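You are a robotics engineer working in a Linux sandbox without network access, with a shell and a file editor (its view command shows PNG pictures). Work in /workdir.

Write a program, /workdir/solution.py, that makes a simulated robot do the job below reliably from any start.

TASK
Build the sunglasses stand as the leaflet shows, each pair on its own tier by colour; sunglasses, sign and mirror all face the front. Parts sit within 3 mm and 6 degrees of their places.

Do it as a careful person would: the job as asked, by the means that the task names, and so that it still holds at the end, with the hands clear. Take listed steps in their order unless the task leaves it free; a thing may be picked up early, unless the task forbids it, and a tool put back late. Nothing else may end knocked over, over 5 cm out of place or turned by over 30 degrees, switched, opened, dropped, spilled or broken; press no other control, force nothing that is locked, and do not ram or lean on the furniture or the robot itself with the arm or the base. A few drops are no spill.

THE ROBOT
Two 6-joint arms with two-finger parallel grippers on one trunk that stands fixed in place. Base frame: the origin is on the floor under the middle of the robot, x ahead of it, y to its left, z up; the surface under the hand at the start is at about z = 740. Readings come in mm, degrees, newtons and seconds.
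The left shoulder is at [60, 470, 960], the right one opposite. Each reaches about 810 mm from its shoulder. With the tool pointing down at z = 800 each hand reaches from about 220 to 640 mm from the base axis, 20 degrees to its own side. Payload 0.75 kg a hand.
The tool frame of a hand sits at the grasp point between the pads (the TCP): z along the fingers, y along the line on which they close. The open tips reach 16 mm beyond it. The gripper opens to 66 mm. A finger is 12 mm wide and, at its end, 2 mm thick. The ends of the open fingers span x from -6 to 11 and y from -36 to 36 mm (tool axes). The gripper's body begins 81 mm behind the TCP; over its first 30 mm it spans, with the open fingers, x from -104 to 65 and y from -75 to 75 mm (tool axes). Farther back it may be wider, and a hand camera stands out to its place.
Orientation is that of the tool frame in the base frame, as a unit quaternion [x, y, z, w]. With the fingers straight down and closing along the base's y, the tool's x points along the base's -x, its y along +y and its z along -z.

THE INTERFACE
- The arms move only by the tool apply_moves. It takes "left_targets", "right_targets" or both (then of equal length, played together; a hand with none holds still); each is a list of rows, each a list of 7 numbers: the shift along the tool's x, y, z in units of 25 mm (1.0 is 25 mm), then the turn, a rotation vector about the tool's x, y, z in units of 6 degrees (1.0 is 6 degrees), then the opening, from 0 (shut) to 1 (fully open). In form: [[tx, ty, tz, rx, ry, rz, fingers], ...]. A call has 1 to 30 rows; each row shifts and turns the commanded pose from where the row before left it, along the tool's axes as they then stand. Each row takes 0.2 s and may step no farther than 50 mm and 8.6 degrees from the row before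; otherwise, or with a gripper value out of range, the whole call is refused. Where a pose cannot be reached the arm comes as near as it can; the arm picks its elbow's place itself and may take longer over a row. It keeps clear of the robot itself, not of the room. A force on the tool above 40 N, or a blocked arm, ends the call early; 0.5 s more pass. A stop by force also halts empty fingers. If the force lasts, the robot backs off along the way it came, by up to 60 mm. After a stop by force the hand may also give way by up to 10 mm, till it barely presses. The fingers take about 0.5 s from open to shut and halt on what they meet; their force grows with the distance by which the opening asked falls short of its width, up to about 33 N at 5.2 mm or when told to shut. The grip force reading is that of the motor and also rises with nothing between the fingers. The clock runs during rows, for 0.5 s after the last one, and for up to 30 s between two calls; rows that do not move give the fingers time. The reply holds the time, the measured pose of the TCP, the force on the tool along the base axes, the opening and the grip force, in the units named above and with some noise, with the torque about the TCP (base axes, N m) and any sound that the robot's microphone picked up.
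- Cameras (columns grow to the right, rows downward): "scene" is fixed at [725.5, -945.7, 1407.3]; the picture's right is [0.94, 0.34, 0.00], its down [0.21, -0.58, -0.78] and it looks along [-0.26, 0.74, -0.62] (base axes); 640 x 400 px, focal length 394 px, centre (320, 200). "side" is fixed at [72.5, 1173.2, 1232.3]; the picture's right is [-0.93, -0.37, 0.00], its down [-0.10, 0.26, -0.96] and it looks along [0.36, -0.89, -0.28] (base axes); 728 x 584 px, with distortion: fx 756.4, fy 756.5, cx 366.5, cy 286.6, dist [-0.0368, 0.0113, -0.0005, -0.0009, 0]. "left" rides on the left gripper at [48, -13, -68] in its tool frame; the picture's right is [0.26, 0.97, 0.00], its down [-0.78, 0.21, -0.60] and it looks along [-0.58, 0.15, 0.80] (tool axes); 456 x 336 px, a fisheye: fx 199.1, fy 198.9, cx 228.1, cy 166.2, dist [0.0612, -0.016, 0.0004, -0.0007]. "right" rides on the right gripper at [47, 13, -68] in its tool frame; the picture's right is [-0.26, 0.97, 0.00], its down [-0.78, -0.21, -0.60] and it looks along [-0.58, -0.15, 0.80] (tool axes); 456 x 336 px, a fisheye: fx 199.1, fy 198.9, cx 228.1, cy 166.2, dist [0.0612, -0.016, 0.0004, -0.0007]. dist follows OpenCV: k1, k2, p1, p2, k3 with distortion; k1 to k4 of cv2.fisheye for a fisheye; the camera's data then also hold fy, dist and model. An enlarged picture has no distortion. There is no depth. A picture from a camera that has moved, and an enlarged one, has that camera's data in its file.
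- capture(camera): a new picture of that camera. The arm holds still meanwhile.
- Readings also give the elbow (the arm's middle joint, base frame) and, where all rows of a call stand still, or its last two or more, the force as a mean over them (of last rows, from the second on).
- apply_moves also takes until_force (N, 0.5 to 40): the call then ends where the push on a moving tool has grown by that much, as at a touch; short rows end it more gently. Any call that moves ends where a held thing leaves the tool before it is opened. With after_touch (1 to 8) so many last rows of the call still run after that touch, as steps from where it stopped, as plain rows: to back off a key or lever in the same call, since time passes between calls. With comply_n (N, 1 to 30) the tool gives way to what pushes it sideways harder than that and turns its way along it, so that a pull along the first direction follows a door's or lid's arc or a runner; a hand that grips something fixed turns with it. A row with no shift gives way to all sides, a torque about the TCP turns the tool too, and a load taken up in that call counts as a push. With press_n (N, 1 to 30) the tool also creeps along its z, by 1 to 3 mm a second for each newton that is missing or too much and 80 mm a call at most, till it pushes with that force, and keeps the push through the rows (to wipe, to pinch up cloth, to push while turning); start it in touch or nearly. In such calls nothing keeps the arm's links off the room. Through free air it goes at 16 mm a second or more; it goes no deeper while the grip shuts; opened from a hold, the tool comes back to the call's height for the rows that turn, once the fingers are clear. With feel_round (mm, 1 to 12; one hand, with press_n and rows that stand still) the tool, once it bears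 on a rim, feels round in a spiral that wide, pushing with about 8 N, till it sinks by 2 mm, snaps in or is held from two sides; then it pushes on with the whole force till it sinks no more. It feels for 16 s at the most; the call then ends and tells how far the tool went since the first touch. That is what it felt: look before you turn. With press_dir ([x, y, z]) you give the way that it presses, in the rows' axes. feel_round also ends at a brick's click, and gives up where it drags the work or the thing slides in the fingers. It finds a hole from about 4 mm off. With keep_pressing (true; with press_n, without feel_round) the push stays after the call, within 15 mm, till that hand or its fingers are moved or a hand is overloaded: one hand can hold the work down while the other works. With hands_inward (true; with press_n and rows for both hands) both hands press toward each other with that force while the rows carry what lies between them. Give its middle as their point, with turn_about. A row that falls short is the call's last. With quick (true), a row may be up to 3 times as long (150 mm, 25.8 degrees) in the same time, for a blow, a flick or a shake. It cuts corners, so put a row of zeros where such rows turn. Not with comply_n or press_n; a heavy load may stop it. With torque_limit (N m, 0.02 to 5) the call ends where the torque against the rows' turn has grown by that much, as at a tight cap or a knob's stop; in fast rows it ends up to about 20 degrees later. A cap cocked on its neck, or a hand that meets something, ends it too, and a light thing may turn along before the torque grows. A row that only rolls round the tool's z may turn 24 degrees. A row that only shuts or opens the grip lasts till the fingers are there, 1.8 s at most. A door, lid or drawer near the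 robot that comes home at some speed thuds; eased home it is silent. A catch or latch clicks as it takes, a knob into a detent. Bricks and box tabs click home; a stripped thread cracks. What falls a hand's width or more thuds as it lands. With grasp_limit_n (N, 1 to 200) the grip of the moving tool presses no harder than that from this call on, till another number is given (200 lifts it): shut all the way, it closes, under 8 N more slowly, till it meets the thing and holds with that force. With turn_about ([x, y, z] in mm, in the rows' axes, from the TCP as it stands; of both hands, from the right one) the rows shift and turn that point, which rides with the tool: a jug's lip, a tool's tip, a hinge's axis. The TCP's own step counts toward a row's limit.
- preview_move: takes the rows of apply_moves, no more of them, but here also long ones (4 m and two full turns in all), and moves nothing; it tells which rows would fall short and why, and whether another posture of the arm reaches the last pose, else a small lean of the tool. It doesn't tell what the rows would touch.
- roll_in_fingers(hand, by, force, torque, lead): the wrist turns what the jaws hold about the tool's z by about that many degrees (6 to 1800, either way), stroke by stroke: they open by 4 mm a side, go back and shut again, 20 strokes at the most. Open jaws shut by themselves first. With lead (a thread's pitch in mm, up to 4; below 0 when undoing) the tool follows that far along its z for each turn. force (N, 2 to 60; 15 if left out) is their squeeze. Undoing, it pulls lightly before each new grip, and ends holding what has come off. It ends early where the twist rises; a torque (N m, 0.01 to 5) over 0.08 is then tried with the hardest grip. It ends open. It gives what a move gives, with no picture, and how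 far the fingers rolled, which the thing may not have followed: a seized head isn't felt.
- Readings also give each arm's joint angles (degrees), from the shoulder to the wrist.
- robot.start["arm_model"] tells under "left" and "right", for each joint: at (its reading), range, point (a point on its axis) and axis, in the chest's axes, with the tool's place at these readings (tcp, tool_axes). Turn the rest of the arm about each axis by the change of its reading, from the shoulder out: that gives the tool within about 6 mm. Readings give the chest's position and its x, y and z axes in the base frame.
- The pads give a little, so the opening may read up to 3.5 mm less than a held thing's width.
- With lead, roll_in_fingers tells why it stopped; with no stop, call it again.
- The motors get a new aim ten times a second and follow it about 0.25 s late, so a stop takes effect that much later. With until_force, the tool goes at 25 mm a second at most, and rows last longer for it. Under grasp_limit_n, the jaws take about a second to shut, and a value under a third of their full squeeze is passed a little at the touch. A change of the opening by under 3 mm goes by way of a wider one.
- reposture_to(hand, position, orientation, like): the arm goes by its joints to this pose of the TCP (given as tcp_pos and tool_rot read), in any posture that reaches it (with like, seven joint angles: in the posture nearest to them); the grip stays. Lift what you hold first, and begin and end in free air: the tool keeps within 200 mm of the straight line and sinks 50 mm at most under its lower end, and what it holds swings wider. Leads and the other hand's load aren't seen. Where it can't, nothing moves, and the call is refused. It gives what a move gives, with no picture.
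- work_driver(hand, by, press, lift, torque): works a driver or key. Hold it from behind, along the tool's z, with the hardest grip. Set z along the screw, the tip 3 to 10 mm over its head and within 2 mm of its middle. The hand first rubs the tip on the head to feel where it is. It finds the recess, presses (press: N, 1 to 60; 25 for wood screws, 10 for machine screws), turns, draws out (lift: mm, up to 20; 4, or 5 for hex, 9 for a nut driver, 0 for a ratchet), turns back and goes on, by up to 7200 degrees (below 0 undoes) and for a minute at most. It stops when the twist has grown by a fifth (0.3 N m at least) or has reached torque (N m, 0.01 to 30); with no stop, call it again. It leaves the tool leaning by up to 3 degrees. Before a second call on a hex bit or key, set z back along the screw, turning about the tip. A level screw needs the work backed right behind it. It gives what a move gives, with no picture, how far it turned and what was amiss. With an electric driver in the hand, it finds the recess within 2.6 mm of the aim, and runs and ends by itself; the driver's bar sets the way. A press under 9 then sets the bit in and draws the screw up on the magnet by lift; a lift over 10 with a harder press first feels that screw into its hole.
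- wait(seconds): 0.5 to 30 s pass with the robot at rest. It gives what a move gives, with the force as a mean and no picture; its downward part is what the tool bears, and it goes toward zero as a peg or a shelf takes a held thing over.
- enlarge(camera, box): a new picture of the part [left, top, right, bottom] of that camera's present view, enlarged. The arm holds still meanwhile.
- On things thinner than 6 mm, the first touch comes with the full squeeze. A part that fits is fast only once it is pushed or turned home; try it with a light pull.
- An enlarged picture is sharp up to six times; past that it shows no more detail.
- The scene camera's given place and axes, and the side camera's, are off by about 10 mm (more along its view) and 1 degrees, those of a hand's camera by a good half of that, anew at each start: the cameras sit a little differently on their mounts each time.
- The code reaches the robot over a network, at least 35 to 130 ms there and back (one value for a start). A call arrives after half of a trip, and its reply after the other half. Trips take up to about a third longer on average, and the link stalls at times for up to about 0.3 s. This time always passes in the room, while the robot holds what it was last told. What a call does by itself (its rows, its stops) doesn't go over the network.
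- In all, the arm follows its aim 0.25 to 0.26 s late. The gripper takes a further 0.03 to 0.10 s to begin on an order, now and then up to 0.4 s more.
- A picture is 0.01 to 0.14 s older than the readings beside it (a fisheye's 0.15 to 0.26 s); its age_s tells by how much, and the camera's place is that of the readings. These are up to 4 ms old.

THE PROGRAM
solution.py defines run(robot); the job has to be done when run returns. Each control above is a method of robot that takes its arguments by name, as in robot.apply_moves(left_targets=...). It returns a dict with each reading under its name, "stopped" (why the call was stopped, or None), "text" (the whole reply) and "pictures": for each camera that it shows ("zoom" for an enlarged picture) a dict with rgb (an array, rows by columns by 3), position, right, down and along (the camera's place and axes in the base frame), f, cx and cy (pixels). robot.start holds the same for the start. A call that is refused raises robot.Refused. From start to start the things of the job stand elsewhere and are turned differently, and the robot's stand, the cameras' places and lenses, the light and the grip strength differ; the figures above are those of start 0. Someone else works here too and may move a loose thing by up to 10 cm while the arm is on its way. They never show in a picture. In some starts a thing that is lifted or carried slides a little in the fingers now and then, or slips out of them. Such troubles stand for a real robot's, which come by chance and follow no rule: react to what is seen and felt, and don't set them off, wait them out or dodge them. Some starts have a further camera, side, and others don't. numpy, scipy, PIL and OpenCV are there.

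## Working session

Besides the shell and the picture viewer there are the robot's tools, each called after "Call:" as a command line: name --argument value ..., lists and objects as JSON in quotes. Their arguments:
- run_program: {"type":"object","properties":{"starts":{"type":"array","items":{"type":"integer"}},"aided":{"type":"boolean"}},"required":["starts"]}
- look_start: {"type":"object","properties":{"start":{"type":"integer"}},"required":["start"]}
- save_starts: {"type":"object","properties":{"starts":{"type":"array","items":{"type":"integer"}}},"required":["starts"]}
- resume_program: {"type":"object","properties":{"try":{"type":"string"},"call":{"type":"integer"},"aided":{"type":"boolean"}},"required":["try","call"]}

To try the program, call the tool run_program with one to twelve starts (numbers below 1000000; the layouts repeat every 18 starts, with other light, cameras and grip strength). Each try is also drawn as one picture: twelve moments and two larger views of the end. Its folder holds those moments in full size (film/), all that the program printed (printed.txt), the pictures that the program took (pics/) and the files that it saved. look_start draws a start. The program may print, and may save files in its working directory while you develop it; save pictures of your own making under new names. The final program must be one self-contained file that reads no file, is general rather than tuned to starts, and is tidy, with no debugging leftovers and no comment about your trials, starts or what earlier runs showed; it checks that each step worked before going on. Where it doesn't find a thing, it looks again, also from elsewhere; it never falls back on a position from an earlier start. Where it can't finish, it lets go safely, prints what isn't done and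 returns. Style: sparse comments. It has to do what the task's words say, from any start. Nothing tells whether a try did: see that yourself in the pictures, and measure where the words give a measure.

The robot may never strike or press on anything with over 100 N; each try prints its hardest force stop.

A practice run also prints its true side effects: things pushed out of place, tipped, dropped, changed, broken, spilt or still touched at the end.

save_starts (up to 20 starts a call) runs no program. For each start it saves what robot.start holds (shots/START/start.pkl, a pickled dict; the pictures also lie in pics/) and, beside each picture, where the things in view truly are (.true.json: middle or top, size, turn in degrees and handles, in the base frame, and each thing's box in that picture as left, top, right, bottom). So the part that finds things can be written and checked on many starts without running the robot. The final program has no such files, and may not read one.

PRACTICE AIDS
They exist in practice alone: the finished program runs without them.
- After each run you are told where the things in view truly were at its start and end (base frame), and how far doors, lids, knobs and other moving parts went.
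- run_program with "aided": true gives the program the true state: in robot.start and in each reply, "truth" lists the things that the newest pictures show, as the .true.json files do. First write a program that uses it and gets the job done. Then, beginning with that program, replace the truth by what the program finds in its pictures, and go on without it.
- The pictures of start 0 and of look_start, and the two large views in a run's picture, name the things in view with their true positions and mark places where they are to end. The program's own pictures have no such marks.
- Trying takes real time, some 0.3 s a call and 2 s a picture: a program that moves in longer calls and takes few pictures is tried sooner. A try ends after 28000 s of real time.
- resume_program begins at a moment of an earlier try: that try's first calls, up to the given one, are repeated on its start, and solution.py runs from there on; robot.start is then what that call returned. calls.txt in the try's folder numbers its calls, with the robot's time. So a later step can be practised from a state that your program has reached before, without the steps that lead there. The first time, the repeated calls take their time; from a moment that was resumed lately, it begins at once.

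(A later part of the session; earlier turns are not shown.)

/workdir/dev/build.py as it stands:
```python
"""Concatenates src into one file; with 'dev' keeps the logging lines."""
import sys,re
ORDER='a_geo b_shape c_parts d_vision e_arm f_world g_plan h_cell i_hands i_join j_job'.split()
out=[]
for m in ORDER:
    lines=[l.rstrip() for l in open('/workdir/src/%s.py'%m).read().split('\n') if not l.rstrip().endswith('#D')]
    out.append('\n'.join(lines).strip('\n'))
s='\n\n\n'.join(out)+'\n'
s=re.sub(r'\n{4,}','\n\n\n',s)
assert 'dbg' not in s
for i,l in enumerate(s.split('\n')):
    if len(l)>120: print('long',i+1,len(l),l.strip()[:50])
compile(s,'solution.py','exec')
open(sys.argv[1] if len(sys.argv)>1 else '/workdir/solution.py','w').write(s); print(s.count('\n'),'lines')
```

```bash
cd /workdir; python dev/build.py /tmp/s.py; cat src/a_geo.py src/b_shape.py src/c_parts.py
```

```text
long 1414 121 """Looks closely, from several sides, which way up
long 1421 121 poses = [lying(T, rest) for T in flipped for rest 
long 1795 123 """Whether a tenon fills the bar's hole. The readi
long 2057 124 cost += (self.costs(part.kind, raised(spots[i], TA
2305 lines
"""Builds the sunglasses stand with two arms, guided by the hand cameras."""
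import itertools

import cv2
import numpy as np
from numpy.linalg import norm
from scipy.spatial import ConvexHull
from scipy.spatial.transform import Rotation

cv2.setNumThreads(1)
RNG = np.random.default_rng(0)
X, Y, Z = np.eye(3)
TABLE = 740.0


class Trouble(Exception):
    """A step that did not work."""


# ---------------------------------------------------------------- geometry (mm and degrees)

def unit(v):
    return np.asarray(v, float) / (norm(v, axis=-1, keepdims=True) + 1e-12)


def rot(v):
    return cv2.Rodrigues(np.radians(np.asarray(v, float)))[0]


def rotvec(R):
    return np.degrees(Rotation.from_matrix(R[..., :3, :3]).as_rotvec())


def spin(axis, angle):
    """Turns about the x, y or z axis (0, 1, 2), one for each angle."""
    a, i, j = np.radians(angle), (axis + 1) % 3, (axis + 2) % 3
    R = np.zeros(np.shape(a) + (3, 3))
    R[..., axis, axis] = 1
    R[..., i, i] = R[..., j, j] = np.cos(a)
    R[..., j, i] = np.sin(a)
    R[..., i, j] = -R[..., j, i]
    return R


def pose(p=(0, 0, 0), R=np.eye(3)):
    T = np.zeros(np.broadcast_shapes(np.shape(p)[:-1], np.shape(R)[:-2]) + (4, 4))
    T[..., :3, :3], T[..., :3, 3], T[..., 3, 3] = R, p, 1
    return T


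def flat(x, y, z, yaw=0):
    return pose((x, y, z), spin(2, yaw))


def inv(T):
    R = np.swapaxes(T[..., :3, :3], -1, -2)
    return pose(-(R @ T[..., :3, 3:])[..., 0], R)


def app(T, points):
    if T.ndim == 2:
        return np.asarray(points, float) @ T[:3, :3].T + T[:3, 3]
    return points @ np.swapaxes(T[..., :3, :3], -1, -2) + T[..., None, :3, 3]


def raised(T, height):
    return pose(np.multiply.outer(height, Z)) @ T


def behind(T, distance):
    return T @ pose(np.multiply.outer(distance, -Z))


def nudge(x):
    return pose(x[:3], rot(x[3:]))


def twist(T):
    return np.r_[T[:3, 3], rotvec(T)]


def adjoint(T):
    """Carries small motions from the frame T to the frame that T is given in."""
    R = T[:3, :3]
    return np.block([[R, np.radians(np.cross(T[:3, 3], R.T).T)], [np.zeros((3, 3)), R]])


def heading(v):
    return np.degrees(np.arctan2(v[..., 1], v[..., 0]))


def ramp(x, a, b):
    return np.clip((x - a) / (b - a), 0, 1)


def lattice(*axes):
    return np.array(list(itertools.product(*axes)), float)


def about(point, turn):
    """Turns about the upright through a point."""
    return pose(point, spin(2, turn)) @ pose(-np.asarray(point, float))


HALF_TURN = flat(0, 0, 0, 180)
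from a_geo import *  #D

# ---------------------------------------------------------------- shapes

OAK, WALNUT, YELLOW, TEAL, PINK, RED, PRINT, BLANK, BLACK, WHITE, GLASS, ANY = range(12)
FIX, COUNTS = [], []  #D


def moved(solids, T):
    normals = solids[..., :3] @ T[:3, :3].T
    return np.dstack([normals, solids[..., 3] + normals @ T[:3, 3]])


class Shape:
    """A thing as edge samples to fit to pictures, spots of known tint, and boxes that hide and obstruct.
    A sample holds its point, direction, two face normals, rounding, tint and weight (below 0 within a face)."""

    def __init__(self, rough=0.14):
        self.rough, self.plain = rough, True
        self.edges, self.spots, self.frames, self.halves, self.slack = [], [], [], [], []

    def line(self, a, b, n1, n2, radius, tint, weight=1.0, gap=2.0):
        a, b = np.array(a, float), np.array(b, float)
        n = max(round(norm(b - a) / gap), min(8, 1 + int(norm(b - a) / 0.5)))
        n = FIX.pop(0) if FIX else n  #D
        COUNTS.append(n)  #D
        for t in (np.arange(n) + 0.5) / n:
            self.edges.append([*(a + t * (b - a)), *unit(b - a), *n1, *n2, radius, tint, weight])
        return self

    def box(self, frame, size, slack=0.3):
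        self.frames.append(frame)
        self.halves.append(np.array(size) / 2)
        self.slack.append(np.ones(3) * slack)
        return self

    def patch(self, centre, u, v, normal, tint):
        steps = [np.linspace(-0.75, 0.75, int(np.clip(norm(w) / 4, 1, 7)) + 1) for w in (u, v)]
        self.spots += [[*(centre + i * u + j * v), *normal, tint] for i, j in lattice(*steps)]
        return self

    def block(self, x, y, z0, z1, sx, sy, corner, bevel, tint, plain=True):
        self.box(pose((x, y, (z0 + z1) / 2)), (sx, sy, z1 - z0), 0.25 + 0.3 * np.array([corner, corner, bevel]))
        centre, end = np.array([x, y, 0.0]), max(corner, bevel) + 0.5
        for n, t, depth, width in ((X, Y, sx, sy), (-X, Y, sx, sy), (Y, X, sy, sx), (-Y, X, sy, sx)):
            for z, up in ((z1 - bevel, Z), (z0 + bevel, -Z)):
                mid = centre + n * (depth / 2 - bevel) + Z * z
                self.line(mid - t * (width / 2 - end), mid + t * (width / 2 - end), n, up, bevel, tint)
            if plain:
                self.patch(centre + n * depth / 2 + Z * (z0 + z1) / 2, t * width / 2, Z * (z1 - z0) / 2, n, tint)
        for z, up in ((z1, Z), (z0, -Z)):
            self.patch(centre + Z * z, X * sx / 2, Y * sy / 2, up, tint)
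        for i, j in itertools.product((1, -1), repeat=2):
            foot = centre + [i * (sx / 2 - corner), j * (sy / 2 - corner), 0]
            self.line(foot + Z * (z0 + bevel + 0.5), foot + Z * (z1 - bevel - 0.5), i * X, j * Y, corner, tint)
        return self

    def tenon(self, y, z0, z1, sx, sy, tint, inset=1.3, rise=1.4):
        self.box(pose((0, y, (z0 + z1 - rise) / 2)), (sx, sy, z1 - z0 - rise))
        self.box(pose((0, y, z1 - rise)), (sx - 2 * inset, sy - 2 * inset, 2 * rise))
        ways, half = np.array([X, Y, -X, -Y]), np.array([sx, sy, 0]) / 2
        for n, t in zip(ways, np.roll(ways, -1, 0)):
            slant = unit(rise * n + inset * Z)
            for z, size, faces in ((z0, half, (n, -Z)), (z1 - rise, half, (n, slant)), (z1, half - inset, (slant, Z))):
                mid, reach = y * Y + z * Z + n * size, t * (size - 0.5)
                self.line(mid - reach, mid + reach, *faces, 0, tint, gap=1.5)
            foot = y * Y + (n + t) * half
            self.line(foot + Z * (z0 + 0.7), foot + Z * (z1 - rise - 0.5), n, t, 0, tint, gap=1.5)
            self.patch(y * Y + n * half + Z * (z0 + z1) / 2, t * half, Z * (z1 - z0) / 2, n, tint)
        return self

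    def hole(self, x, y, z, sx, sy, tint, face=Z):
        for n, t, depth, width in ((X, Y, sx, sy), (-X, Y, sx, sy), (Y, X, sy, sx), (-Y, X, sy, sx)):
            mid = np.array([x, y, z]) + n * depth / 2
            self.line(mid - t * (width / 2 - 0.5), mid + t * (width / 2 - 0.5), face, -n, 0, tint, -1.0, 1.2)
        return self

    def loop(self, points, side, face, radius, tint, weight=1.0):
        """A closed edge in an upright plane, between a face and the outer (1) or inner (-1) wall, or printed (0)."""
        along = unit(np.roll(points, -1, 0) - np.roll(points, 1, 0))
        for p, t in zip(points, along):
            self.edges.append([*p, *t, *(side * np.cross(Y, t) if side else face), *face, radius, tint, weight])
        return self

    def rod(self, a, b, thick, high, radius, tint, capped=False):
        a, b = np.array(a, float), np.array(b, float)
        way = unit(b - a)
        side = unit(np.cross(Z, way))
        up = np.cross(way, side)
        self.box(pose((a + b) / 2, np.c_[way, side, up]), (norm(b - a), thick, high), 0.25 + 0.3 * radius)
        u, v = side * (thick / 2 - radius), up * (high / 2 - radius)
        for i, j in itertools.product((1, -1), repeat=2):
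            self.line(a + i * u + j * v, b + i * u + j * v, i * side, j * up, radius, tint)
        self.spots += [[*p, *up, tint] for p in np.linspace(a, b, 2 + int(norm(b - a) / 12)) + up * high / 2]
        end = b - radius * way
        for i in (1, -1) if capped else ():
            self.line(end + i * u - v, end + i * u + v, i * side, way, radius, tint)
            self.line(end + i * v - u, end + i * v + u, i * up, way, radius, tint)
        return self

    def plate(self, points, thick, radius, tint):
        """An upright plate whose outline, less the rounding, runs through these points."""
        centre = points.mean(0)
        for face in (Y, -Y):
            self.loop(points + face * (thick / 2 - radius), 1, face, radius, tint)
            self.spots += [[*p, *face, tint] for p in points[::5] + face * thick / 2]
        corners = abs(points - centre)
        for corner in (corners[np.argmax(corners @ [np.cos(t), 0, np.sin(t)])] for t in np.radians([15, 45, 62, 80])):
            self.box(pose(centre), 2 * corner + Y * (thick - 2), (0.3, thick / 2 - 1.5, 0.3))
        return self

    def solids(self, grow):
        normals = np.r_[np.eye(3), -np.eye(3)]
        return np.concatenate([moved(np.c_[normals, np.tile(half, 2)][None], frame)
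                               for frame, half in zip(self.frames, self.halves + grow)])

    def holds(self, points):
        return (abs(app(inv(self.frames), points)) < self.halves[:, None]).all(2).any(0)

    def rests(self):
        """The poses in which the shape can lie on the plane z = 0 when it is not upright."""
        volumes, poses, downs = self.halves.prod(1), [], [-Z]
        middle = volumes @ self.frames[:, :3, 3] / volumes.sum()
        for down in ConvexHull(self.corners).equations[:, :3]:
            T = pose(R=Rotation.align_vectors(-Z, down)[0].as_matrix()) @ pose(-middle)
            points = app(T, self.corners)
            height = -points[:, 2].min()
            foot = cv2.convexHull(points[points[:, 2] < 0.8 - height, :2].astype(np.float32))
            if cv2.pointPolygonTest(foot, (0, 0), True) > 0.22 * height and (downs @ down).max() < 0.99:
                poses.append(raised(T, height))
                downs += [down, down * [-1, -1, 1] if self.period == 180 else down]
        return poses

    def done(self, prune=True):
        E, self.frames, self.halves = np.array(self.edges), np.array(self.frames), np.array(self.halves)
        if prune:
            corner = E[:, :3] + (E[:, 6:9] + E[:, 9:12]) * E[:, 12:13]
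            a, b = (self.holds(corner + s * 0.6 * (E[:, 6:9] - E[:, 9:12])) for s in (1, -1))
            buried = self.holds(corner + 0.6 * (E[:, 6:9] + E[:, 9:12]))
            foot = buried & b & ~a & (E[:, 11] < -0.99)
            E[foot, :3], E[foot, 9:12], E[foot, 12], E[foot, 14] = corner[foot], Z, 0, 0.3
            self.keep = foot | ~(a | b | buried) | (E[:, 14] < 0)  #D
            E = E[foot | ~(a | b | buried) | (E[:, 14] < 0)]
        self.edges, self.core, self.screen = E, self.solids(-np.array(self.slack)), self.solids(0.7)
        spots = np.array(self.spots)
        self.spots = spots[~self.holds(spots[:, :3] + 0.5 * spots[:, 3:6])]
        self.corners = np.vstack([app(F, h * lattice(*[(-1, 1)] * 3)) for F, h in zip(self.frames, self.halves)])
        self.low, self.high = self.corners.min(0), self.corners.max(0)
        gaps = norm(self.corners[:, None] - self.corners * [-1, -1, 1], axis=2).min(1)
        self.plain = len(set(self.spots[:, 6])) == 1
        self.period = 180 if gaps.max() < 1 and self.plain else 360
        self.centre, self.radius = (self.low + self.high) / 2, norm(self.high - self.low) / 2
        return self


def oval(x, z, a, b, power, corner=None):
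    """Evenly spaced points round an upright superellipse or, with a corner's size, a rounded oblong."""
    t = np.radians(np.arange(0.5, 361))
    half, size = np.array([a, 1, b]), np.array([corner or a, 1, corner or b])
    p = np.c_[np.cos(t), 0 * t, np.sin(t)]
    p = p / norm(p, power, axis=1, keepdims=True) * size + np.sign(p) * (half - size)
    way = np.r_[0, np.cumsum(norm(np.diff(p, axis=0), axis=1))]
    return np.array([np.interp(np.arange(100) / 100 * way[-1], way, v) for v in p.T]).T + [x, 0, z]
from b_shape import *  #D

# ---------------------------------------------------------------- the kit (front along -y, z = 0 where a part rests)


def plinth():
    shape = Shape().block(0, 0, 0, 22, 120, 172, 10, 0.3, BLACK).hole(0, -72, 22, 81, 5.9, ANY)
    return shape.block(0, 26, 22, 36, 24, 48, 2, 0.2, WALNUT).tenon(26, 36, 74, 12, 22, WALNUT).done()


def beam():
    shape = Shape().block(0, 0, 0, 12, 28, 160, 4, 0.3, OAK).block(0, 0, 12, 24, 24, 48, 2, 0.3, OAK)
    for y in (-65, 65):
        shape.tenon(y, 12, 21.3, 18, 7, OAK)
    return shape.hole(0, 0, 24, 12.9, 22.9, OAK).hole(0, 0, 0, 12.9, 22.9, OAK, -Z).done()


def temple_bar():
    shape = Shape().block(0, 0, 0, 10, 166, 24, 0.8, 0.8, OAK).hole(0, 0, 10, 18.6, 7.6, OAK)
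    for x in (-79.5, 79.5):
        shape.block(x, 0, 10, 17, 7, 24, 0.8, 0.8, OAK)
    return shape.hole(0, 0, 0, 18.6, 7.6, OAK, -Z).done()


def grooved_bar():
    shape = Shape().block(0, 0, 0, 10, 120, 24, 0.8, 0.8, WALNUT).hole(0, 0, 10, 18.6, 7.6, WALNUT)
    for y in (-8.8, 8.8):
        shape.block(0, y, 10, 15, 120, 6.4, 0.8, 0.8, WALNUT)
    return shape.hole(0, 0, 0, 18.6, 7.6, WALNUT, -Z).done()


def post():
    shape = Shape().block(0, 0, 0, 54, 24, 48, 2, 0.2, WALNUT).tenon(0, 54, 92, 12, 22, WALNUT)
    return shape.hole(0, 0, 0, 12.9, 22.9, WALNUT, -Z).done()


def cap():
    shape = Shape().block(0, 0, 0, 53.5, 51.7, 37.7, 2.3, 0.1, OAK).hole(0, 0, 53.5, 36.8, 6.8, OAK)
    return shape.hole(0, 0, 0, 12.9, 22.9, OAK, -Z).done()


def sunglasses(half, power, tint, sweep=0.0):
    shape = Shape(0.25).rod((-7, 0, half + 8), (7, 0, half + 8), 6, 8, 1.4, tint)
    for k in (-1, 1):
        rims = [oval(0, 0, 30.7 - inset, half - inset, power) for inset in (1.4, 3.3)]
        outer, inner = (p + [k * 36.5, 0, half] + sweep * np.outer((k * p[:, 0]).clip(0) * p[:, 2].clip(0), Z + k * X)
                        for p in rims)
        shape.plate(outer, 6, 1.4, tint)
        for face in (Y, -Y):
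            shape.loop(inner + 1.6 * face, -1, face, 1.4, tint)
        shape.rod((k * 65, 0, half + 11), (k * 71.8, 0, half + 11), 6, 10, 1.4, tint, True)
        shape.rod((k * 69.5, 3, half + 11), (k * 69.5, 96, half + 11), 3.2, 8, 1.3, tint)
        shape.rod((k * 69.5, 96, half + 11), (k * 69.5, 133, 1.5), 3.2, 8, 1.3, tint, True)
    return shape.done()


def sign():
    shape = Shape().block(0, 0, -10, 28, 80, 5, 0.2, 0.2, RED, False)
    shape.loop(oval(0, 14.5, 37.2, 11.2, 2, 0.1) - 2.6 * Y, 0, -Y, 0, RED, -1)
    for z, tint in ((1.5, RED), (7, WHITE), (22, WHITE), (27, RED)):
        shape.patch(np.array([0, -2.5, z]), 40 * X, 0.1 * Z, -Y, tint)
    for x in (-38.7, 38.7):
        shape.patch(np.array([x, -2.5, 14]), 0.1 * X, 14 * Z, -Y, RED)
    return shape.patch(np.array([0, 2.5, 14]), 40 * X, 14 * Z, Y, RED).done()


def mirror():
    shape = Shape().plate(oval(0, 31, 49, 30, 2, 15), 6.2, 1, WALNUT).box(pose((0, 0, -5)), (36, 6, 10))
    shape.loop(oval(0, 31, 45.3, 26.2, 2, 12) - 3.1 * Y, 0, -Y, 0, WALNUT, -1)
    shape.spots += [[*p, *Z, WALNUT] for p in np.linspace((-35, 0, 62), (35, 0, 62), 8)]
    for face, tint in ((-Y, GLASS), (Y, WALNUT)):
        shape.patch(31 * Z + 3.1 * face, 40 * X, 24 * Z, face, tint)
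    return shape.done()


def holder():
    return Shape().block(0, 0, 0, 18, 110.3, 80, 6, 0.5, WHITE).done()


def leaflet(width=426, height=303, lean=29.7):
    shape, board = Shape(), pose((0, 0, 2), spin(0, -lean))
    up, back = board[:3, 2], board[:3, 1]
    shape.box(board @ pose((0, 2, height / 2)), (width, 4, height)).box(pose((0, 85, 60)), (width, 60, 120))
    rim = app(board, oval(0, height / 2, width / 2, height / 2, 2, 0.1))
    for p, t in zip(rim, unit(np.roll(rim, -1, 0) - np.roll(rim, 1, 0))):
        shape.edges.append([*p, *t, *-back, *-back, 0, ANY, -1])
    shape.patch(app(board, [0, 0, height / 2]), 0.63 * width * X, 0.62 * height * up, -back, PRINT)
    halo = app(board, oval(0, height / 2, width / 2 + 14, height / 2 + 14, 2, 10))
    shape.spots += [[*p, *-back, BLANK] for p in halo[::2] if p[2] > 0]
    return shape.done(False)


SHAPES = {"plinth": plinth(), "beam": beam(), "temple bar": temple_bar(), "grooved bar": grooved_bar(),
          "post": post(), "cap": cap(), "sign": sign(), "mirror": mirror(), "holder": holder(), "leaflet": leaflet(),
          "yellow sunglasses": sunglasses(21.5, 3.3, YELLOW), "teal sunglasses": sunglasses(20.8, 2, TEAL, 0.005),
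          "pink sunglasses": sunglasses(23.2, 2, PINK)}
COUNT = {kind: 3 if kind in ("beam", "temple bar", "grooved bar", "post") else 1 for kind in SHAPES}
HOLDER_TOP = 18.0
TABS = {"sign": np.array([40, 2.5]), "mirror": np.array([18, 3])}
SLOTS = {"sign": pose((0, -25, HOLDER_TOP)), "mirror": pose((0, 25, HOLDER_TOP))}


def leaflet_steps():
    """Each step's part, the earlier step whose part takes it, its place there and how deep it goes in."""
    steps, core, top = [("plinth", 0, (0, 0, 0), 0), ("sign", 0, (0, -72, 22), 10)], 0, np.array([0, 26, 36])
    for colour in ("yellow", "teal", "pink"):
        n = len(steps)
        steps += [("beam", core, top, 38), ("temple bar", n, (0, 65, 12), 9), ("grooved bar", n, (0, -65, 12), 9),
                  (colour + " sunglasses", n + 2, (0, 0, 10), 5), ("post", core, top + 24 * Z, 14)]
        core, top = n + 4, 54 * Z
    return steps + [("cap", core, top, 38), ("mirror", core + 1, (0, 0, 53.5), 10)]


STEPS = leaflet_steps()
```

```bash
cd /workdir; cat src/d_vision.py src/e_arm.py
```

```text
from b_shape import *  #D

# ---------------------------------------------------------------- pictures

class Picture:
    """A picture with its lens and its maps of colour, balanced on the grey table."""

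    def __init__(self, shot, white=None):
        self.rgb = shot["rgb"]
        self.size = np.array(self.rgb.shape[1::-1])
        self.f, self.c = np.array([shot["f"], shot.get("fy", shot["f"])]), np.array([shot["cx"], shot["cy"]]) - 0.5
        self.dist = shot["dist"] if shot.get("model") == "fisheye" else None
        smooth = cv2.GaussianBlur(self.rgb.astype(np.float32), (0, 0), 0.7)
        log = np.log(smooth + 12)
        light, a, b = log.mean(2), log[..., 0] - log[..., 1], log[..., 1] - log[..., 2]
        if white is None:
            grey = (np.hypot(a, b) < 0.2) & (light > 4.4) & (light < 5.5)
            white = [float(np.median(v[grey])) for v in (light, a, b)] if grey.any() else [5.0, 0.0, 0.0]
        self.white = white
        light, a, b = light - white[0], a - white[1], b - white[2]
        R, G, B = np.moveaxis(smooth * np.exp([-white[1], 0, white[2]]).astype(np.float32), 2, 0)
        self.colour = np.dstack([(R + G + B) / 3, 2.0 * (R - G), 1.6 * (G - B)])
        warm = ramp(a + b, 0.13, 0.26) * ramp(b, 0.0, 0.08) * ramp(b - a, 0.65, 0.4)
        reddish, plain = a / (abs(b) + 0.02), ramp(np.hypot(a, b), 0.22, 0.12)
        paper = cv2.morphologyEx(light, cv2.MORPH_CLOSE, np.ones((7, 7)))
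        ink = (ramp(paper - light, 0.15, 0.3) * ramp(paper, -0.3, -0.1) * plain).astype(np.float32)
        inked = cv2.blur(ink, (61, 61)) > 0.015
        page = cv2.morphologyEx(light, cv2.MORPH_CLOSE, np.ones((21, 21)))
        printed = inked * ramp(page - (np.percentile(page[inked], 80) if inked.any() else 0), -0.25, -0.12)
        walnut = warm * ramp(reddish, 0.7, 0.95)
        self.tints = np.array([
            warm * ramp(reddish, 1.05, 0.8),
            walnut,
            ramp(b - a, 0.35, 0.6) * ramp(b, 0.4, 0.6),
            ramp(a, -0.2, -0.45),
            ramp(a, 0.2, 0.35) * ramp(b, -0.05, -0.15) * ramp(a, 1.2, 0.9),
            ramp(a, 0.6, 0.9) * ramp(b, 0.25, 0.1),
            printed,
            1 - printed,
            plain * ramp(light, -0.1, -0.45),
            plain * ramp(light, -0.6, -0.2),
            1 - walnut,
            np.ones_like(a)], np.float32)
        self.blind = np.zeros(a.shape, bool)

    def project(self, p):
        if self.dist is None:
            return p[..., :2] / np.maximum(p[..., 2:], 1.0) * self.f + self.c
        r = np.maximum(np.hypot(p[..., 0], p[..., 1]), 1e-9)
        t = np.arctan2(r, p[..., 2])
        return p[..., :2] * (t * np.polyval([*self.dist[::-1], 1], t * t) / r)[..., None] * self.f + self.c

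    def rays(self, uv):
        return np.c_[(uv - self.c) / self.f, np.ones(len(uv))]

    def inside(self, uv, margin=3):
        return ((uv > margin) & (uv < self.size - 1 - margin)).all(-1)

    def shows(self, points, solids):
        uv = self.project(points)
        u, v = np.clip(np.rint(uv), 0, self.size - 1).astype(int).T
        return self.inside(uv) & (points[:, 2] > 15) & ~self.blind[v, u] & ~hidden(points, solids)

    def mask_dark(self, solids):
        """Marks as blind what is dark within the outline of these solids."""
        columns, rows = (np.linspace(0, n, 57) for n in self.size)
        zone = hidden(300 * self.rays(lattice(columns, rows)), solids).reshape(57, 57).T
        zone = cv2.resize(np.uint8(zone), tuple(self.size)) & (self.tints[BLACK] > 0.5)
        self.blind = cv2.dilate(cv2.morphologyEx(zone, cv2.MORPH_OPEN, np.ones((9, 9))), np.ones((7, 7))) > 0


def sample(layer, uv):
    uv = uv.astype(np.float32)
    return cv2.remap(layer, uv[..., 0], uv[..., 1], cv2.INTER_LINEAR, borderMode=cv2.BORDER_REPLICATE)


def hidden(points, solids):
    """Which points are cut off from the eye by convex solids, all in the camera's frame."""
    if not len(points) or not len(solids):
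        return np.zeros(len(points), bool)
    planes = np.swapaxes(solids, 0, 1).astype(np.float32)
    slope = planes[..., :3] @ points.T.astype(np.float32) + 1e-12
    meet = planes[..., 3:] / slope
    return (np.where(slope < 0, meet, 0).max(0).clip(0) < np.where(slope > 0, meet, 1).min(0).clip(max=0.996)).any(0)


def outline(shape, eye):
    """Where a shape's edges show from the eye: points, their outer sides, which are contours, which show at all."""
    E = shape.edges
    ray, n1, n2 = unit(eye - E[:, :3]), E[:, 6:9], E[:, 9:12]
    f1, f2 = (ray * n1).sum(1), (ray * n2).sum(1)
    contour = (f1 > 0) != (f2 > 0)
    side = unit(np.cross(E[:, 3:6], ray))
    side *= np.where((side * (n1 + n2)).sum(1) < 0, -1, 1)[:, None]
    points = E[:, :3] + E[:, 12:13] * np.where(contour[:, None], side, (n1 + n2) * 0.707)
    crease = (np.minimum(f1, f2) > 0.08) & (E[:, 12] < 1.4)
    grazing = (E[:, 14] < 0) & (f1 < 0.25)
    return points, side, contour, ((contour & (abs(E[:, 14]) > 0.5)) | crease) & ~grazing


class Trace:
    """Edge evidence across the visible edges of a shape at the pose T in the camera's frame."""

    def __init__(self, pic, shape, T, screens, reach, most=500):
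        points, side, contour, shows = outline(shape, inv(T)[:3, 3])
        cam = app(T, points)
        uv = pic.project(cam)
        rows = np.flatnonzero(shows & pic.inside(uv) & (cam[:, 2] > 15))
        stride = max(1, len(rows) // (2 * most))
        rows = rows[::stride]
        rows = rows[pic.shows(cam[rows], np.concatenate([moved(shape.core, T), screens]))]
        self.share = stride * len(rows) / max(1, shows.sum())
        flow = np.stack([pic.project(cam[rows] + 0.1 * axis) - uv[rows] for axis in T[:3, :3].T], 2) * 10
        along = (flow @ shape.edges[rows, 3:6, None])[..., 0]
        keep = np.flatnonzero(norm(along, axis=1) > 0.25 * pic.f[0] / norm(cam[rows], axis=1))
        self.extent = stride * abs(shape.edges[rows[keep], 14]).sum()
        keep = keep[np.linspace(0, len(keep) - 1, min(most, len(keep))).astype(int)]
        rows, flow, along = rows[keep], flow[keep], unit(along[keep])
        self.n, self.uv, self.contour = len(rows), uv[rows], contour[rows]
        self.rows = rows  #D
        if not self.n:
            return
        tint, weight = shape.edges[rows, 13].astype(int), shape.edges[rows, 14]
        normal = along[:, ::-1] * [1, -1]
        pull = (normal[:, None] @ flow)[:, 0]
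        outward = np.where((pull * side[rows]).sum(1) < 0, -1, 1)[:, None]
        coarse = np.hypot(1, shape.rough * norm(pull, axis=1, keepdims=True))  # close by, the model's flaws show
        normal, along, pull = normal * outward * coarse, along * coarse, pull * outward / coarse
        self.normal = normal  #D
        self.slope = np.c_[pull, np.radians(np.cross(points[rows], pull))]
        self.weight = abs(weight) * np.where(self.contour | (weight < 0), 1, 0.5)
        self.swell = (self.contour & (weight > 0.5)) * np.hypot(0.08 * norm(pull, axis=1), 0.25)

        steps = np.arange(-reach - 3, reach + 4)
        grid = self.uv[:, None] + steps[:, None] * normal[:, None]
        a, b, c = (sample(pic.colour, grid + k * along[:, None]) for k in (-1.5, 0, 1.5))
        mean = (a + b + c) / 3
        step = norm(mean[:, 4:-2] - mean[:, 2:-4], axis=2)
        contrast = np.maximum(step - 0.8 * norm(a - c, axis=2)[:, 3:-3], 0) / (mean[:, 3:-3, 0] + 25)
        dye = np.zeros(grid.shape[:2], np.float32)
        for k in np.unique(tint):
            dye[tint == k] = sample(pic.tints[k], grid[tint == k])
        inner, outer = np.maximum(dye[:, :-6], dye[:, 1:-5]), dye[:, 6:]
        rim = (self.contour & (weight > 0.5) & (tint != ANY))[:, None]
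        suits = np.where(rim, inner * (1 - 0.45 * outer), np.maximum(inner, outer))
        strength = contrast / (contrast + 0.08) * (0.12 + 0.88 * suits) * pic.inside(grid[:, 3:-3], 1)
        peak = (step[:, 1:-1] >= step[:, :-2]) & (step[:, 1:-1] > step[:, 2:])
        curve = np.minimum(step[:, :-2] - 2 * step[:, 1:-1] + step[:, 2:], -1e-6)
        spot, value = peak * (steps[4:-4] + 0.5 * (step[:, :-2] - step[:, 2:]) / curve), peak * strength[:, 1:-1]
        best = np.argsort(-value, axis=1)[:, :5]
        self.spot, self.value = np.take_along_axis(spot, best, 1), np.take_along_axis(value, best, 1)

    def match(self, shift, sigma):
        """Each sample's distance to its likeliest edge, and its weight."""
        gap = self.spot - shift[:, None]
        w = self.value ** 2 * np.exp(-0.5 * (gap / sigma) ** 2)
        total = w.sum(1)
        return (w * gap).sum(1) / (total + 1e-9), self.weight * total / (total + 0.08)

    def score(self, shift):
        """The mean support of the edges, and that of the edges which fix the worst supported direction."""
        support = (self.value * np.exp(-0.5 * (self.spot - shift[:, None]) ** 2)).max(1)
        weights = self.weight * (unit(self.slope[:, :3]) ** 4).T
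        return support @ self.weight / self.weight.sum(), ((weights @ support + 2) / (weights.sum(1) + 4)).min()


def fill(pic, shape, T, screens):
    """How much of what should show of a shape has the right tint."""
    spots = shape.spots[(unit(inv(T)[:3, 3] - shape.spots[:, :3]) * shape.spots[:, 3:6]).sum(1) > 0.2]
    cam = app(T, spots[:, :3])
    shows = pic.shows(cam, np.concatenate([moved(shape.core, T), screens]))
    u, v = np.rint(pic.project(cam[shows])).astype(int).T
    return (pic.tints[spots[shows, 6].astype(int), v, u].sum() + 1.5) / (shows.sum() + 2)


class Fit:
    """A shape's pose fitted to a picture's edges, from the guess T with covariance cov in the shape's frame."""

    def __init__(self, pic, shape, T, cov, screens):
        self.good = self.score = self.weakest = self.fill = self.facing = self.n = self.extent = self.strain = 0
        self.root = np.linalg.cholesky(cov)

        def trace(v, reach, most):
            return Trace(pic, shape, T @ nudge(self.root @ v), screens, reach, most)

        v = np.zeros(6)
        first = trace(v, 2, 60)
        self.expected = first.share
        if first.n < 8:
            return
        reach = int(np.clip(2.5 * np.percentile(norm(first.slope @ self.root, axis=1), 75), 5, 70))
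        ranked, sigmas = [], (4, 3, 2, 2, 1.5, 1, 1) if reach > 6 else (2.5, 2, 1.5, 1, 1)
        for start in [v] + (self.starts(trace(v, reach, 220), reach) if reach > 6 else []):
            tr = trace(start, 10, 220)
            if tr.n >= 8:
                end, (score, weakest) = self.settle(tr, start, sigmas)
                ranked.append(((0.75 * score + 0.25 * weakest) * min(1, tr.n / 30) - 0.004 * end @ end, end))
        v = max(ranked, key=lambda r: r[0])[1] if ranked else v
        for sigmas in ((2, 1.5, 1, 1), (1, 0.8, 0.8, 0.8)):
            tr = trace(v, 6, 500)
            if tr.n < 8:
                return
            v, scores = self.settle(tr, v, sigmas)
        self.T, self.n, self.extent, self.strain = T @ nudge(self.root @ v), tr.n, tr.extent, norm(v)
        self.score, self.weakest, self.fill = *scores, fill(pic, shape, self.T, screens)
        self.facing = self.fill - fill(pic, shape, self.T @ HALF_TURN, screens)
        needed = np.clip(0.27 + 0.055 * self.strain + (self.fill < 0.65), 0.3, 0.38) if reach > 20 else 0.3
        needed = max(needed, 0.08 * self.strain)
        shaded = not shape.plain and self.weakest > 0.3 and self.strain < 2
        self.good = self.score > needed and self.weakest > 0.15 and (self.fill > 0.3 or shaded) and self.n > 25
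        self.trace = tr  #D

    def starts(self, tr, reach):
        slope, blur, grid = tr.slope @ self.root, max(1.5, reach / 12), np.arange(-reach, reach + 1)
        table = (tr.value[:, None] * np.exp(-0.5 * ((tr.spot[:, None] - grid[:, None]) / blur) ** 2)).max(2)
        table = np.pad(table * tr.weight[:, None], ((0, 0), (1, 1))).astype(np.float32)
        cloud = RNG.normal(size=(1500, 6)) * RNG.uniform(0.3, 1.3, (1500, 1))
        for jitter in (0.3, 0.12, 0):
            index = np.clip(np.rint(cloud @ slope.T).astype(int) + reach + 1, 0, 2 * reach + 2)
            cloud = cloud[np.argsort(0.004 * tr.n * (cloud ** 2).sum(1) - table[np.arange(tr.n), index].sum(1))]
            if jitter:
                cloud = np.repeat(cloud[:100], 15, 0)
                cloud += jitter * RNG.normal(size=cloud.shape) * (np.arange(1500) % 15 > 0)[:, None]
        starts = []
        for v in cloud[:300]:
            if len(starts) < 4 and all(norm(slope @ (v - s)) > 1.5 * blur * np.sqrt(tr.n) for s in starts):
                starts.append(v)
        return starts

    def settle(self, tr, v, sigmas):
        """Least squares on the matched edges; a seventh unknown takes up that outlines look a little fat or thin."""
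        slope, v, d = np.c_[tr.slope @ self.root, tr.swell], np.r_[v, 0], np.zeros(7)
        for sigma in sigmas:
            gap, w = tr.match(slope @ d, sigma)
            weighted = slope.T * w * 0.2 / sigma ** 2
            d = d + np.linalg.solve(weighted @ slope + np.eye(7), weighted @ gap - v - d)
        gap, w = tr.match(slope @ d, sigmas[-1])
        w = w * 0.2 / sigmas[-1] ** 2
        shared = (tr.slope.T * w) @ tr.swell
        share = shared / (w @ tr.swell ** 2 + 1)
        self.info = (tr.slope.T * w) @ tr.slope - np.outer(share, shared)
        self.pull = (tr.slope.T * w) @ gap - share * ((w * tr.swell) @ gap - d[6])
        return (v + d)[:6], tr.score(slope @ d)
from d_vision import *  #D
import dbg  #D

# ---------------------------------------------------------------- arms

JOINTS = [0, 1, 3, 4, 5, 6]
OFFSET, FLEX, BASE, LOCAL, MOUNT = slice(0, 6), slice(6, 12), slice(12, 18), slice(18, 24), slice(24, 30)
CALIBRATION = 30
LOCAL_DOUBT = np.array([1.0, 1.0, 1.0, 0.17, 0.17, 0.17])
FRICTION, DRAG = np.array([0.12, 0.15, 0.3, 0.1, 0.15, 0.12]), np.array([0, 0.085, 0, 0, 0, 0])
GIVE = np.array([0.16, 0.16, 0.145, 0.5, 0.5, 0.5])
OPEN, PINCH = 66.0, np.array([3.3, 0, 12])


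def camera_pose(shot):
    axes = np.array([shot["right"], shot["down"], shot["along"]]).T
    return pose(shot["position"], Rotation.from_matrix(axes).as_matrix())


def fingers(width, top=-14.0, grow=0.8):
    """The two tapering fingers in the tool's frame."""
    shape, solids = Shape(), []
    for side in (-1, 1):
        tip = np.array([[-1.65, 0, 16], [8.35, 0, 16], [8.35, 1.67, 16], [-1.65, 1.67, 16]])
        root = np.array([[-12.2, 2.9, -14], [14.3, 2.9, -14], [14.3, 14.9, -14], [-12.2, 14.9, -14]])
        tip, root = ((ring + Y * width / 2) * [1, side, 1] for ring in (tip, tip + (root - tip) * (16 - top) / 30))
        normals = side * unit(np.cross(root - tip, np.roll(tip, -1, 0) - tip))
        for i in range(4):
            shape.line(tip[i], root[i], normals[i - 1], normals[i], 0, BLACK, gap=0.7)
            shape.line(tip[i], tip[(i + 1) % 4], normals[i], Z, 0, BLACK, gap=0.7)
        solids.append(np.r_[np.c_[normals, (normals * tip).sum(1)], [[0, 0, 1, 16], [0, 0, -1, -top]]])
    shape.edges, shape.spots, shape.centre = np.array(shape.edges), np.zeros((0, 7)), np.zeros(3)
    shape.core, shape.screen = np.array(solids) - [0, 0, 0, 0.2], np.array(solids) + [0, 0, 0, grow]
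    return shape


class Arm:
    """One arm: its kinematics, as read and as calibrated, and its moves."""

    def __init__(self, robot, name):
        self.robot, self.name, self.side = robot, name, 1 if name == "left" else -1
        model = robot.start["arm_model"][name]
        points, at = np.array(model["point"]), model["at"]
        upper = (points[3] - points[1]) @ spin(2, heading(points[5] - points[1])) @ spin(1, at[1])
        self.shoulder, self.limits = points[1] + robot.start["chest position"], np.array(model["range"])[JOINTS]
        self.limits[1, 1] += 1.5  # the stretched arm sags past its command
        self.crook = np.degrees(np.arctan2(upper[0], upper[2]))
        self.lengths = norm(upper), norm(points[5] - points[3]), norm(model["tcp"] - points[5])
        self.cal, self.held, self.opening = np.zeros(CALIBRATION), None, OPEN
        self.read(robot.start)
        self.strain, self.bias = np.zeros(6), np.zeros(6)
        self.command, self.adrift = self.aim(self.q, 0), True
        self.lens = robot.start["pictures"][name]
        self.mount = inv(self.fk(self.q)) @ camera_pose(self.lens)
        self.white = Picture(self.lens).white

    def chain(self, q):
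        """The tool's pose, and each joint's place and axis."""
        q = np.moveaxis(np.asarray(q, float), -1, 0)
        waist = spin(2, q[0])
        elbow = self.shoulder + self.lengths[0] * (waist @ spin(1, q[1] + self.crook))[..., 2]
        fore = waist @ spin(1, q[1] + q[2] - 90) @ spin(0, q[3])
        wrist = elbow + self.lengths[1] * fore[..., 0]
        R = fore @ spin(1, q[4] + 90) @ spin(2, q[5])
        shoulder = np.broadcast_to(self.shoulder, elbow.shape)
        axes = waist[..., 2], waist[..., 1], waist[..., 1], fore[..., 0], fore[..., 1], R[..., 2]
        places = shoulder, shoulder, elbow, wrist, wrist, wrist
        return pose(wrist + self.lengths[2] * R[..., 2], R), np.stack(places, -2), np.stack(axes, -2)

    def fk(self, q):
        return self.chain(q)[0]

    def ik(self, T):
        a, b, c = self.lengths
        wrist = T[..., :3, 3] - c * T[..., :3, 2] - self.shoulder
        far = norm(wrist, axis=-1)
        rise = np.degrees(np.arccos(wrist[..., 2] / far))
        lean, bend = (np.degrees(np.arccos(np.clip(v, -1, 1))) for v in (
            (a * a + far * far - b * b) / (2 * a * far), (far * far - a * a - b * b) / (2 * a * b)))
        q = [heading(wrist), rise - lean - self.crook, bend + self.crook]
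        R = np.swapaxes(spin(2, q[0]) @ spin(1, q[1] + q[2] - 90), -1, -2) @ T[..., :3, :3]
        wrist_angles = np.degrees([np.arctan2(R[..., 1, 2], -R[..., 2, 2]), np.arccos(np.clip(R[..., 0, 2], -1, 1)),
                                   np.arctan2(R[..., 0, 1], -R[..., 0, 0])])
        return np.stack([*q, *wrist_angles], -1)

    def weight(self, q):
        """The torque of the arm's own weight on each joint, in N m."""
        T, places, axes = self.chain(q)
        elbow, wrist, tcp = places[..., 2, :], places[..., 3, :], T[..., :3, 3]
        loads = ((7.8, 0.3 * self.shoulder + 0.7 * elbow, 1), (3.1, 0.65 * elbow + 0.35 * wrist, 2),
                 (4.0, 0.2 * elbow + 0.8 * wrist, 3), (7.6, 0.6 * wrist + 0.4 * tcp, 4))
        return sum((np.cross(centre[..., None, :] - places, -load * Z) * axes).sum(-1) * (np.arange(6) <= joint)
                   for load, centre, joint in loads) / 1000

    def error(self, q):
        return self.cal[OFFSET] + self.cal[FLEX] * self.weight(q)

    def footing(self):
        return pose(self.shoulder) @ nudge(self.cal[BASE]) @ pose(-self.shoulder)

    def tool(self, q=None):
        """Where the tool truly is when the joints read q."""
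        q = self.q if q is None else q
        return self.footing() @ self.fk(q + self.error(q)) @ nudge(self.cal[LOCAL])

    def joints(self, T):
        """What the joints read when the tool truly is at T."""
        q = self.ik(inv(self.footing()) @ T @ inv(nudge(self.cal[LOCAL])))
        return q - self.error(q - self.cal[OFFSET])

    def eye(self):
        return self.mount @ nudge(self.cal[MOUNT])

    def camera(self):
        return self.tool() @ self.eye()

    def sensitivity(self):
        """How the camera moves in the base frame with each number of the calibration."""
        T, places, axes = self.chain(self.q + self.error(self.q))
        turns = np.r_[np.radians(np.cross(places, axes)).T, axes.T]
        return np.c_[turns, turns * self.weight(self.q), adjoint(pose(self.shoulder)), adjoint(T),
                     adjoint(T @ self.mount)]

    def ease(self, q):
        """How far, in degrees, a posture is from the joints' ends, a stretched elbow and a straight wrist."""
        end = np.minimum(q - self.limits[:, 0], self.limits[:, 1] - q).min(-1)
        awkward = np.minimum(q - [-100, -90, self.crook + 18, -125, 14, -180], [100, 90, 168, 125, 180, 180] - q)
        return np.minimum(awkward.min(-1), np.minimum(end - 1, 4 * (end - 3)))

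    def read(self, reply):
        R = Rotation.from_quat(reply[self.name + "_tool_rot"]).as_matrix()
        self.q = self.ik(pose(reply[self.name + "_tcp_pos"], R))
        self.width, self.force = reply[self.name + "_grip_width"], np.array(reply[self.name + "_force"])

    def play(self, commands, rest=1, **options):
        """Sends the command through these joint angles, each at its pace; tells why it was stopped, if it was."""
        rows, here, q = [], self.fk(self.command), self.command
        for goal, pace in commands:
            way = self.fk(np.linspace(q, goal, 9))
            steps = inv(way[:-1]) @ way[1:]
            size = 8 * max(norm(steps[:, :3, 3], axis=1).max() / 44, norm(rotvec(steps), axis=1).max() / 7.6)
            for T in self.fk(np.linspace(q, goal, int(size / pace) + 2)[1:]):
                rows.append([*(twist(inv(here) @ T) / [25, 25, 25, 6, 6, 6]), self.opening / OPEN])
                here = T
            q = goal
        rows += [[0, 0, 0, 0, 0, 0, self.opening / OPEN]] * rest
        for i in range(0, len(rows), 30):
            targets = {self.name + "_targets": np.array(rows[i:i + 30]).tolist()}
            reply = self.robot.apply_moves(**targets, **options)
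            self.read(reply)
            if reply["stopped"] or "short by" in reply["text"]:
                dbg.log("STOP", reply["stopped"], [s for s in reply["text"].split("\n") if "short" in s])  #D
                self.command, self.adrift = self.aim(self.q, 0), True
                return reply["stopped"] or "a row fell short"
        self.command = q
        return None

    def anchor(self):
        """Rows only shift the command, so it is set outright whenever it is not known."""
        T, self.adrift = self.fk(self.command), False
        readings = self.command * [-self.side, 1, 1, -self.side, 1, -self.side]
        try:
            self.read(self.robot.reposture_to(hand=self.name, position=T[:3, 3].tolist(),
                                              orientation=Rotation.from_matrix(T[:3, :3]).as_quat().tolist(),
                                              like=np.insert(readings, 2, 0).tolist()))
        except self.robot.Refused:
            self.adrift = True

    def aim(self, q, strain):
        """The command that brings the readings to q, against each joint's sag and friction."""
        load = self.weight(q)
        return q + self.bias - GIVE * load + (FRICTION + DRAG * abs(load)) * strain

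    def move(self, path, pace=1.0, push=None):
        """Moves the readings through these postures; with push, in touch, it ends bearing down with so many newtons."""
        commands, q, strain = [], self.q, self.strain
        start, sent = self.q, self.command  #D
        for goal in path:
            wanted = np.where(abs(goal - q) > 0.06, np.sign(goal - q), strain)
            if (wanted != strain)[1:3].any() and (pace < 1 or not commands):
                commands.append((self.aim(q, np.where(wanted == strain, wanted, 0.7 * wanted)), max(pace, 0.5)))
            commands.append((self.aim(goal, wanted), pace))
            before, q, strain = q, goal, wanted
        if push:
            T, places, axes = self.chain(q)
            torque = (np.cross(T[:3, 3] - places, -push * Z) * axes).sum(1) / 1000
            commands.append((self.aim(q, strain) + GIVE * torque, pace))
        stopped = self.play(commands)
        went = self.q - before
        self.strain = np.where(abs(went) > 0.25, np.sign(went), strain)
        if push is None and not stopped:
            self.bias += (0.7 if self.adrift else 0.25) * (self.command - self.aim(self.q, self.strain))
        dbg.moved(self, start, sent, path)  #D
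        return stopped

    def relax(self):
        self.strain = np.zeros(6)
        self.play([(self.aim(self.q, 0), 0.5)])

    def jaws(self, opening, **options):
        self.opening = opening
        return self.play([], rest=2, **options)

    def zoom(self, points, margin=0.04):
        """An enlarged picture that shows these points of the base frame."""
        cam = app(inv(self.camera()), points)
        xy = np.clip(cam[:, :2] / np.maximum(cam[:, 2:], 1), [-1.3, -1.05], [1.3, 1.0])
        low, high = xy.min(0) - margin, xy.max(0) + margin
        rim = lattice(*np.linspace(low, high, 5).T)
        lens = self.lens
        K = np.array([[lens["f"], 0, lens["cx"]], [0, lens["fy"], lens["cy"]], [0, 0, 1]])
        uv = cv2.fisheye.distortPoints(rim[None], K, np.array(lens["dist"]))[0].reshape(5, 5, 2)
        box = [uv[0, :, 0].max(), uv[:, 0, 1].max(), uv[-1, :, 0].min(), uv[:, -1, 1].min()]
        return self.enlarge(box)

    def enlarge(self, box):
        size = np.array(self.lens["rgb"].shape[1::-1])
        low = np.clip(box[:2], 0, size - 60)
        box = np.r_[low, np.clip(box[2:], low + 60, size)]
        shot = self.robot.enlarge(camera=self.name, box=[int(v) for v in box])["pictures"]["zoom"]
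        dbg.SHOT[0] += 1  #D
        pic = Picture(shot, self.white)
        pic.mask_dark(moved(fingers(self.width, -60, 3).screen, inv(self.eye())))
        return pic
```

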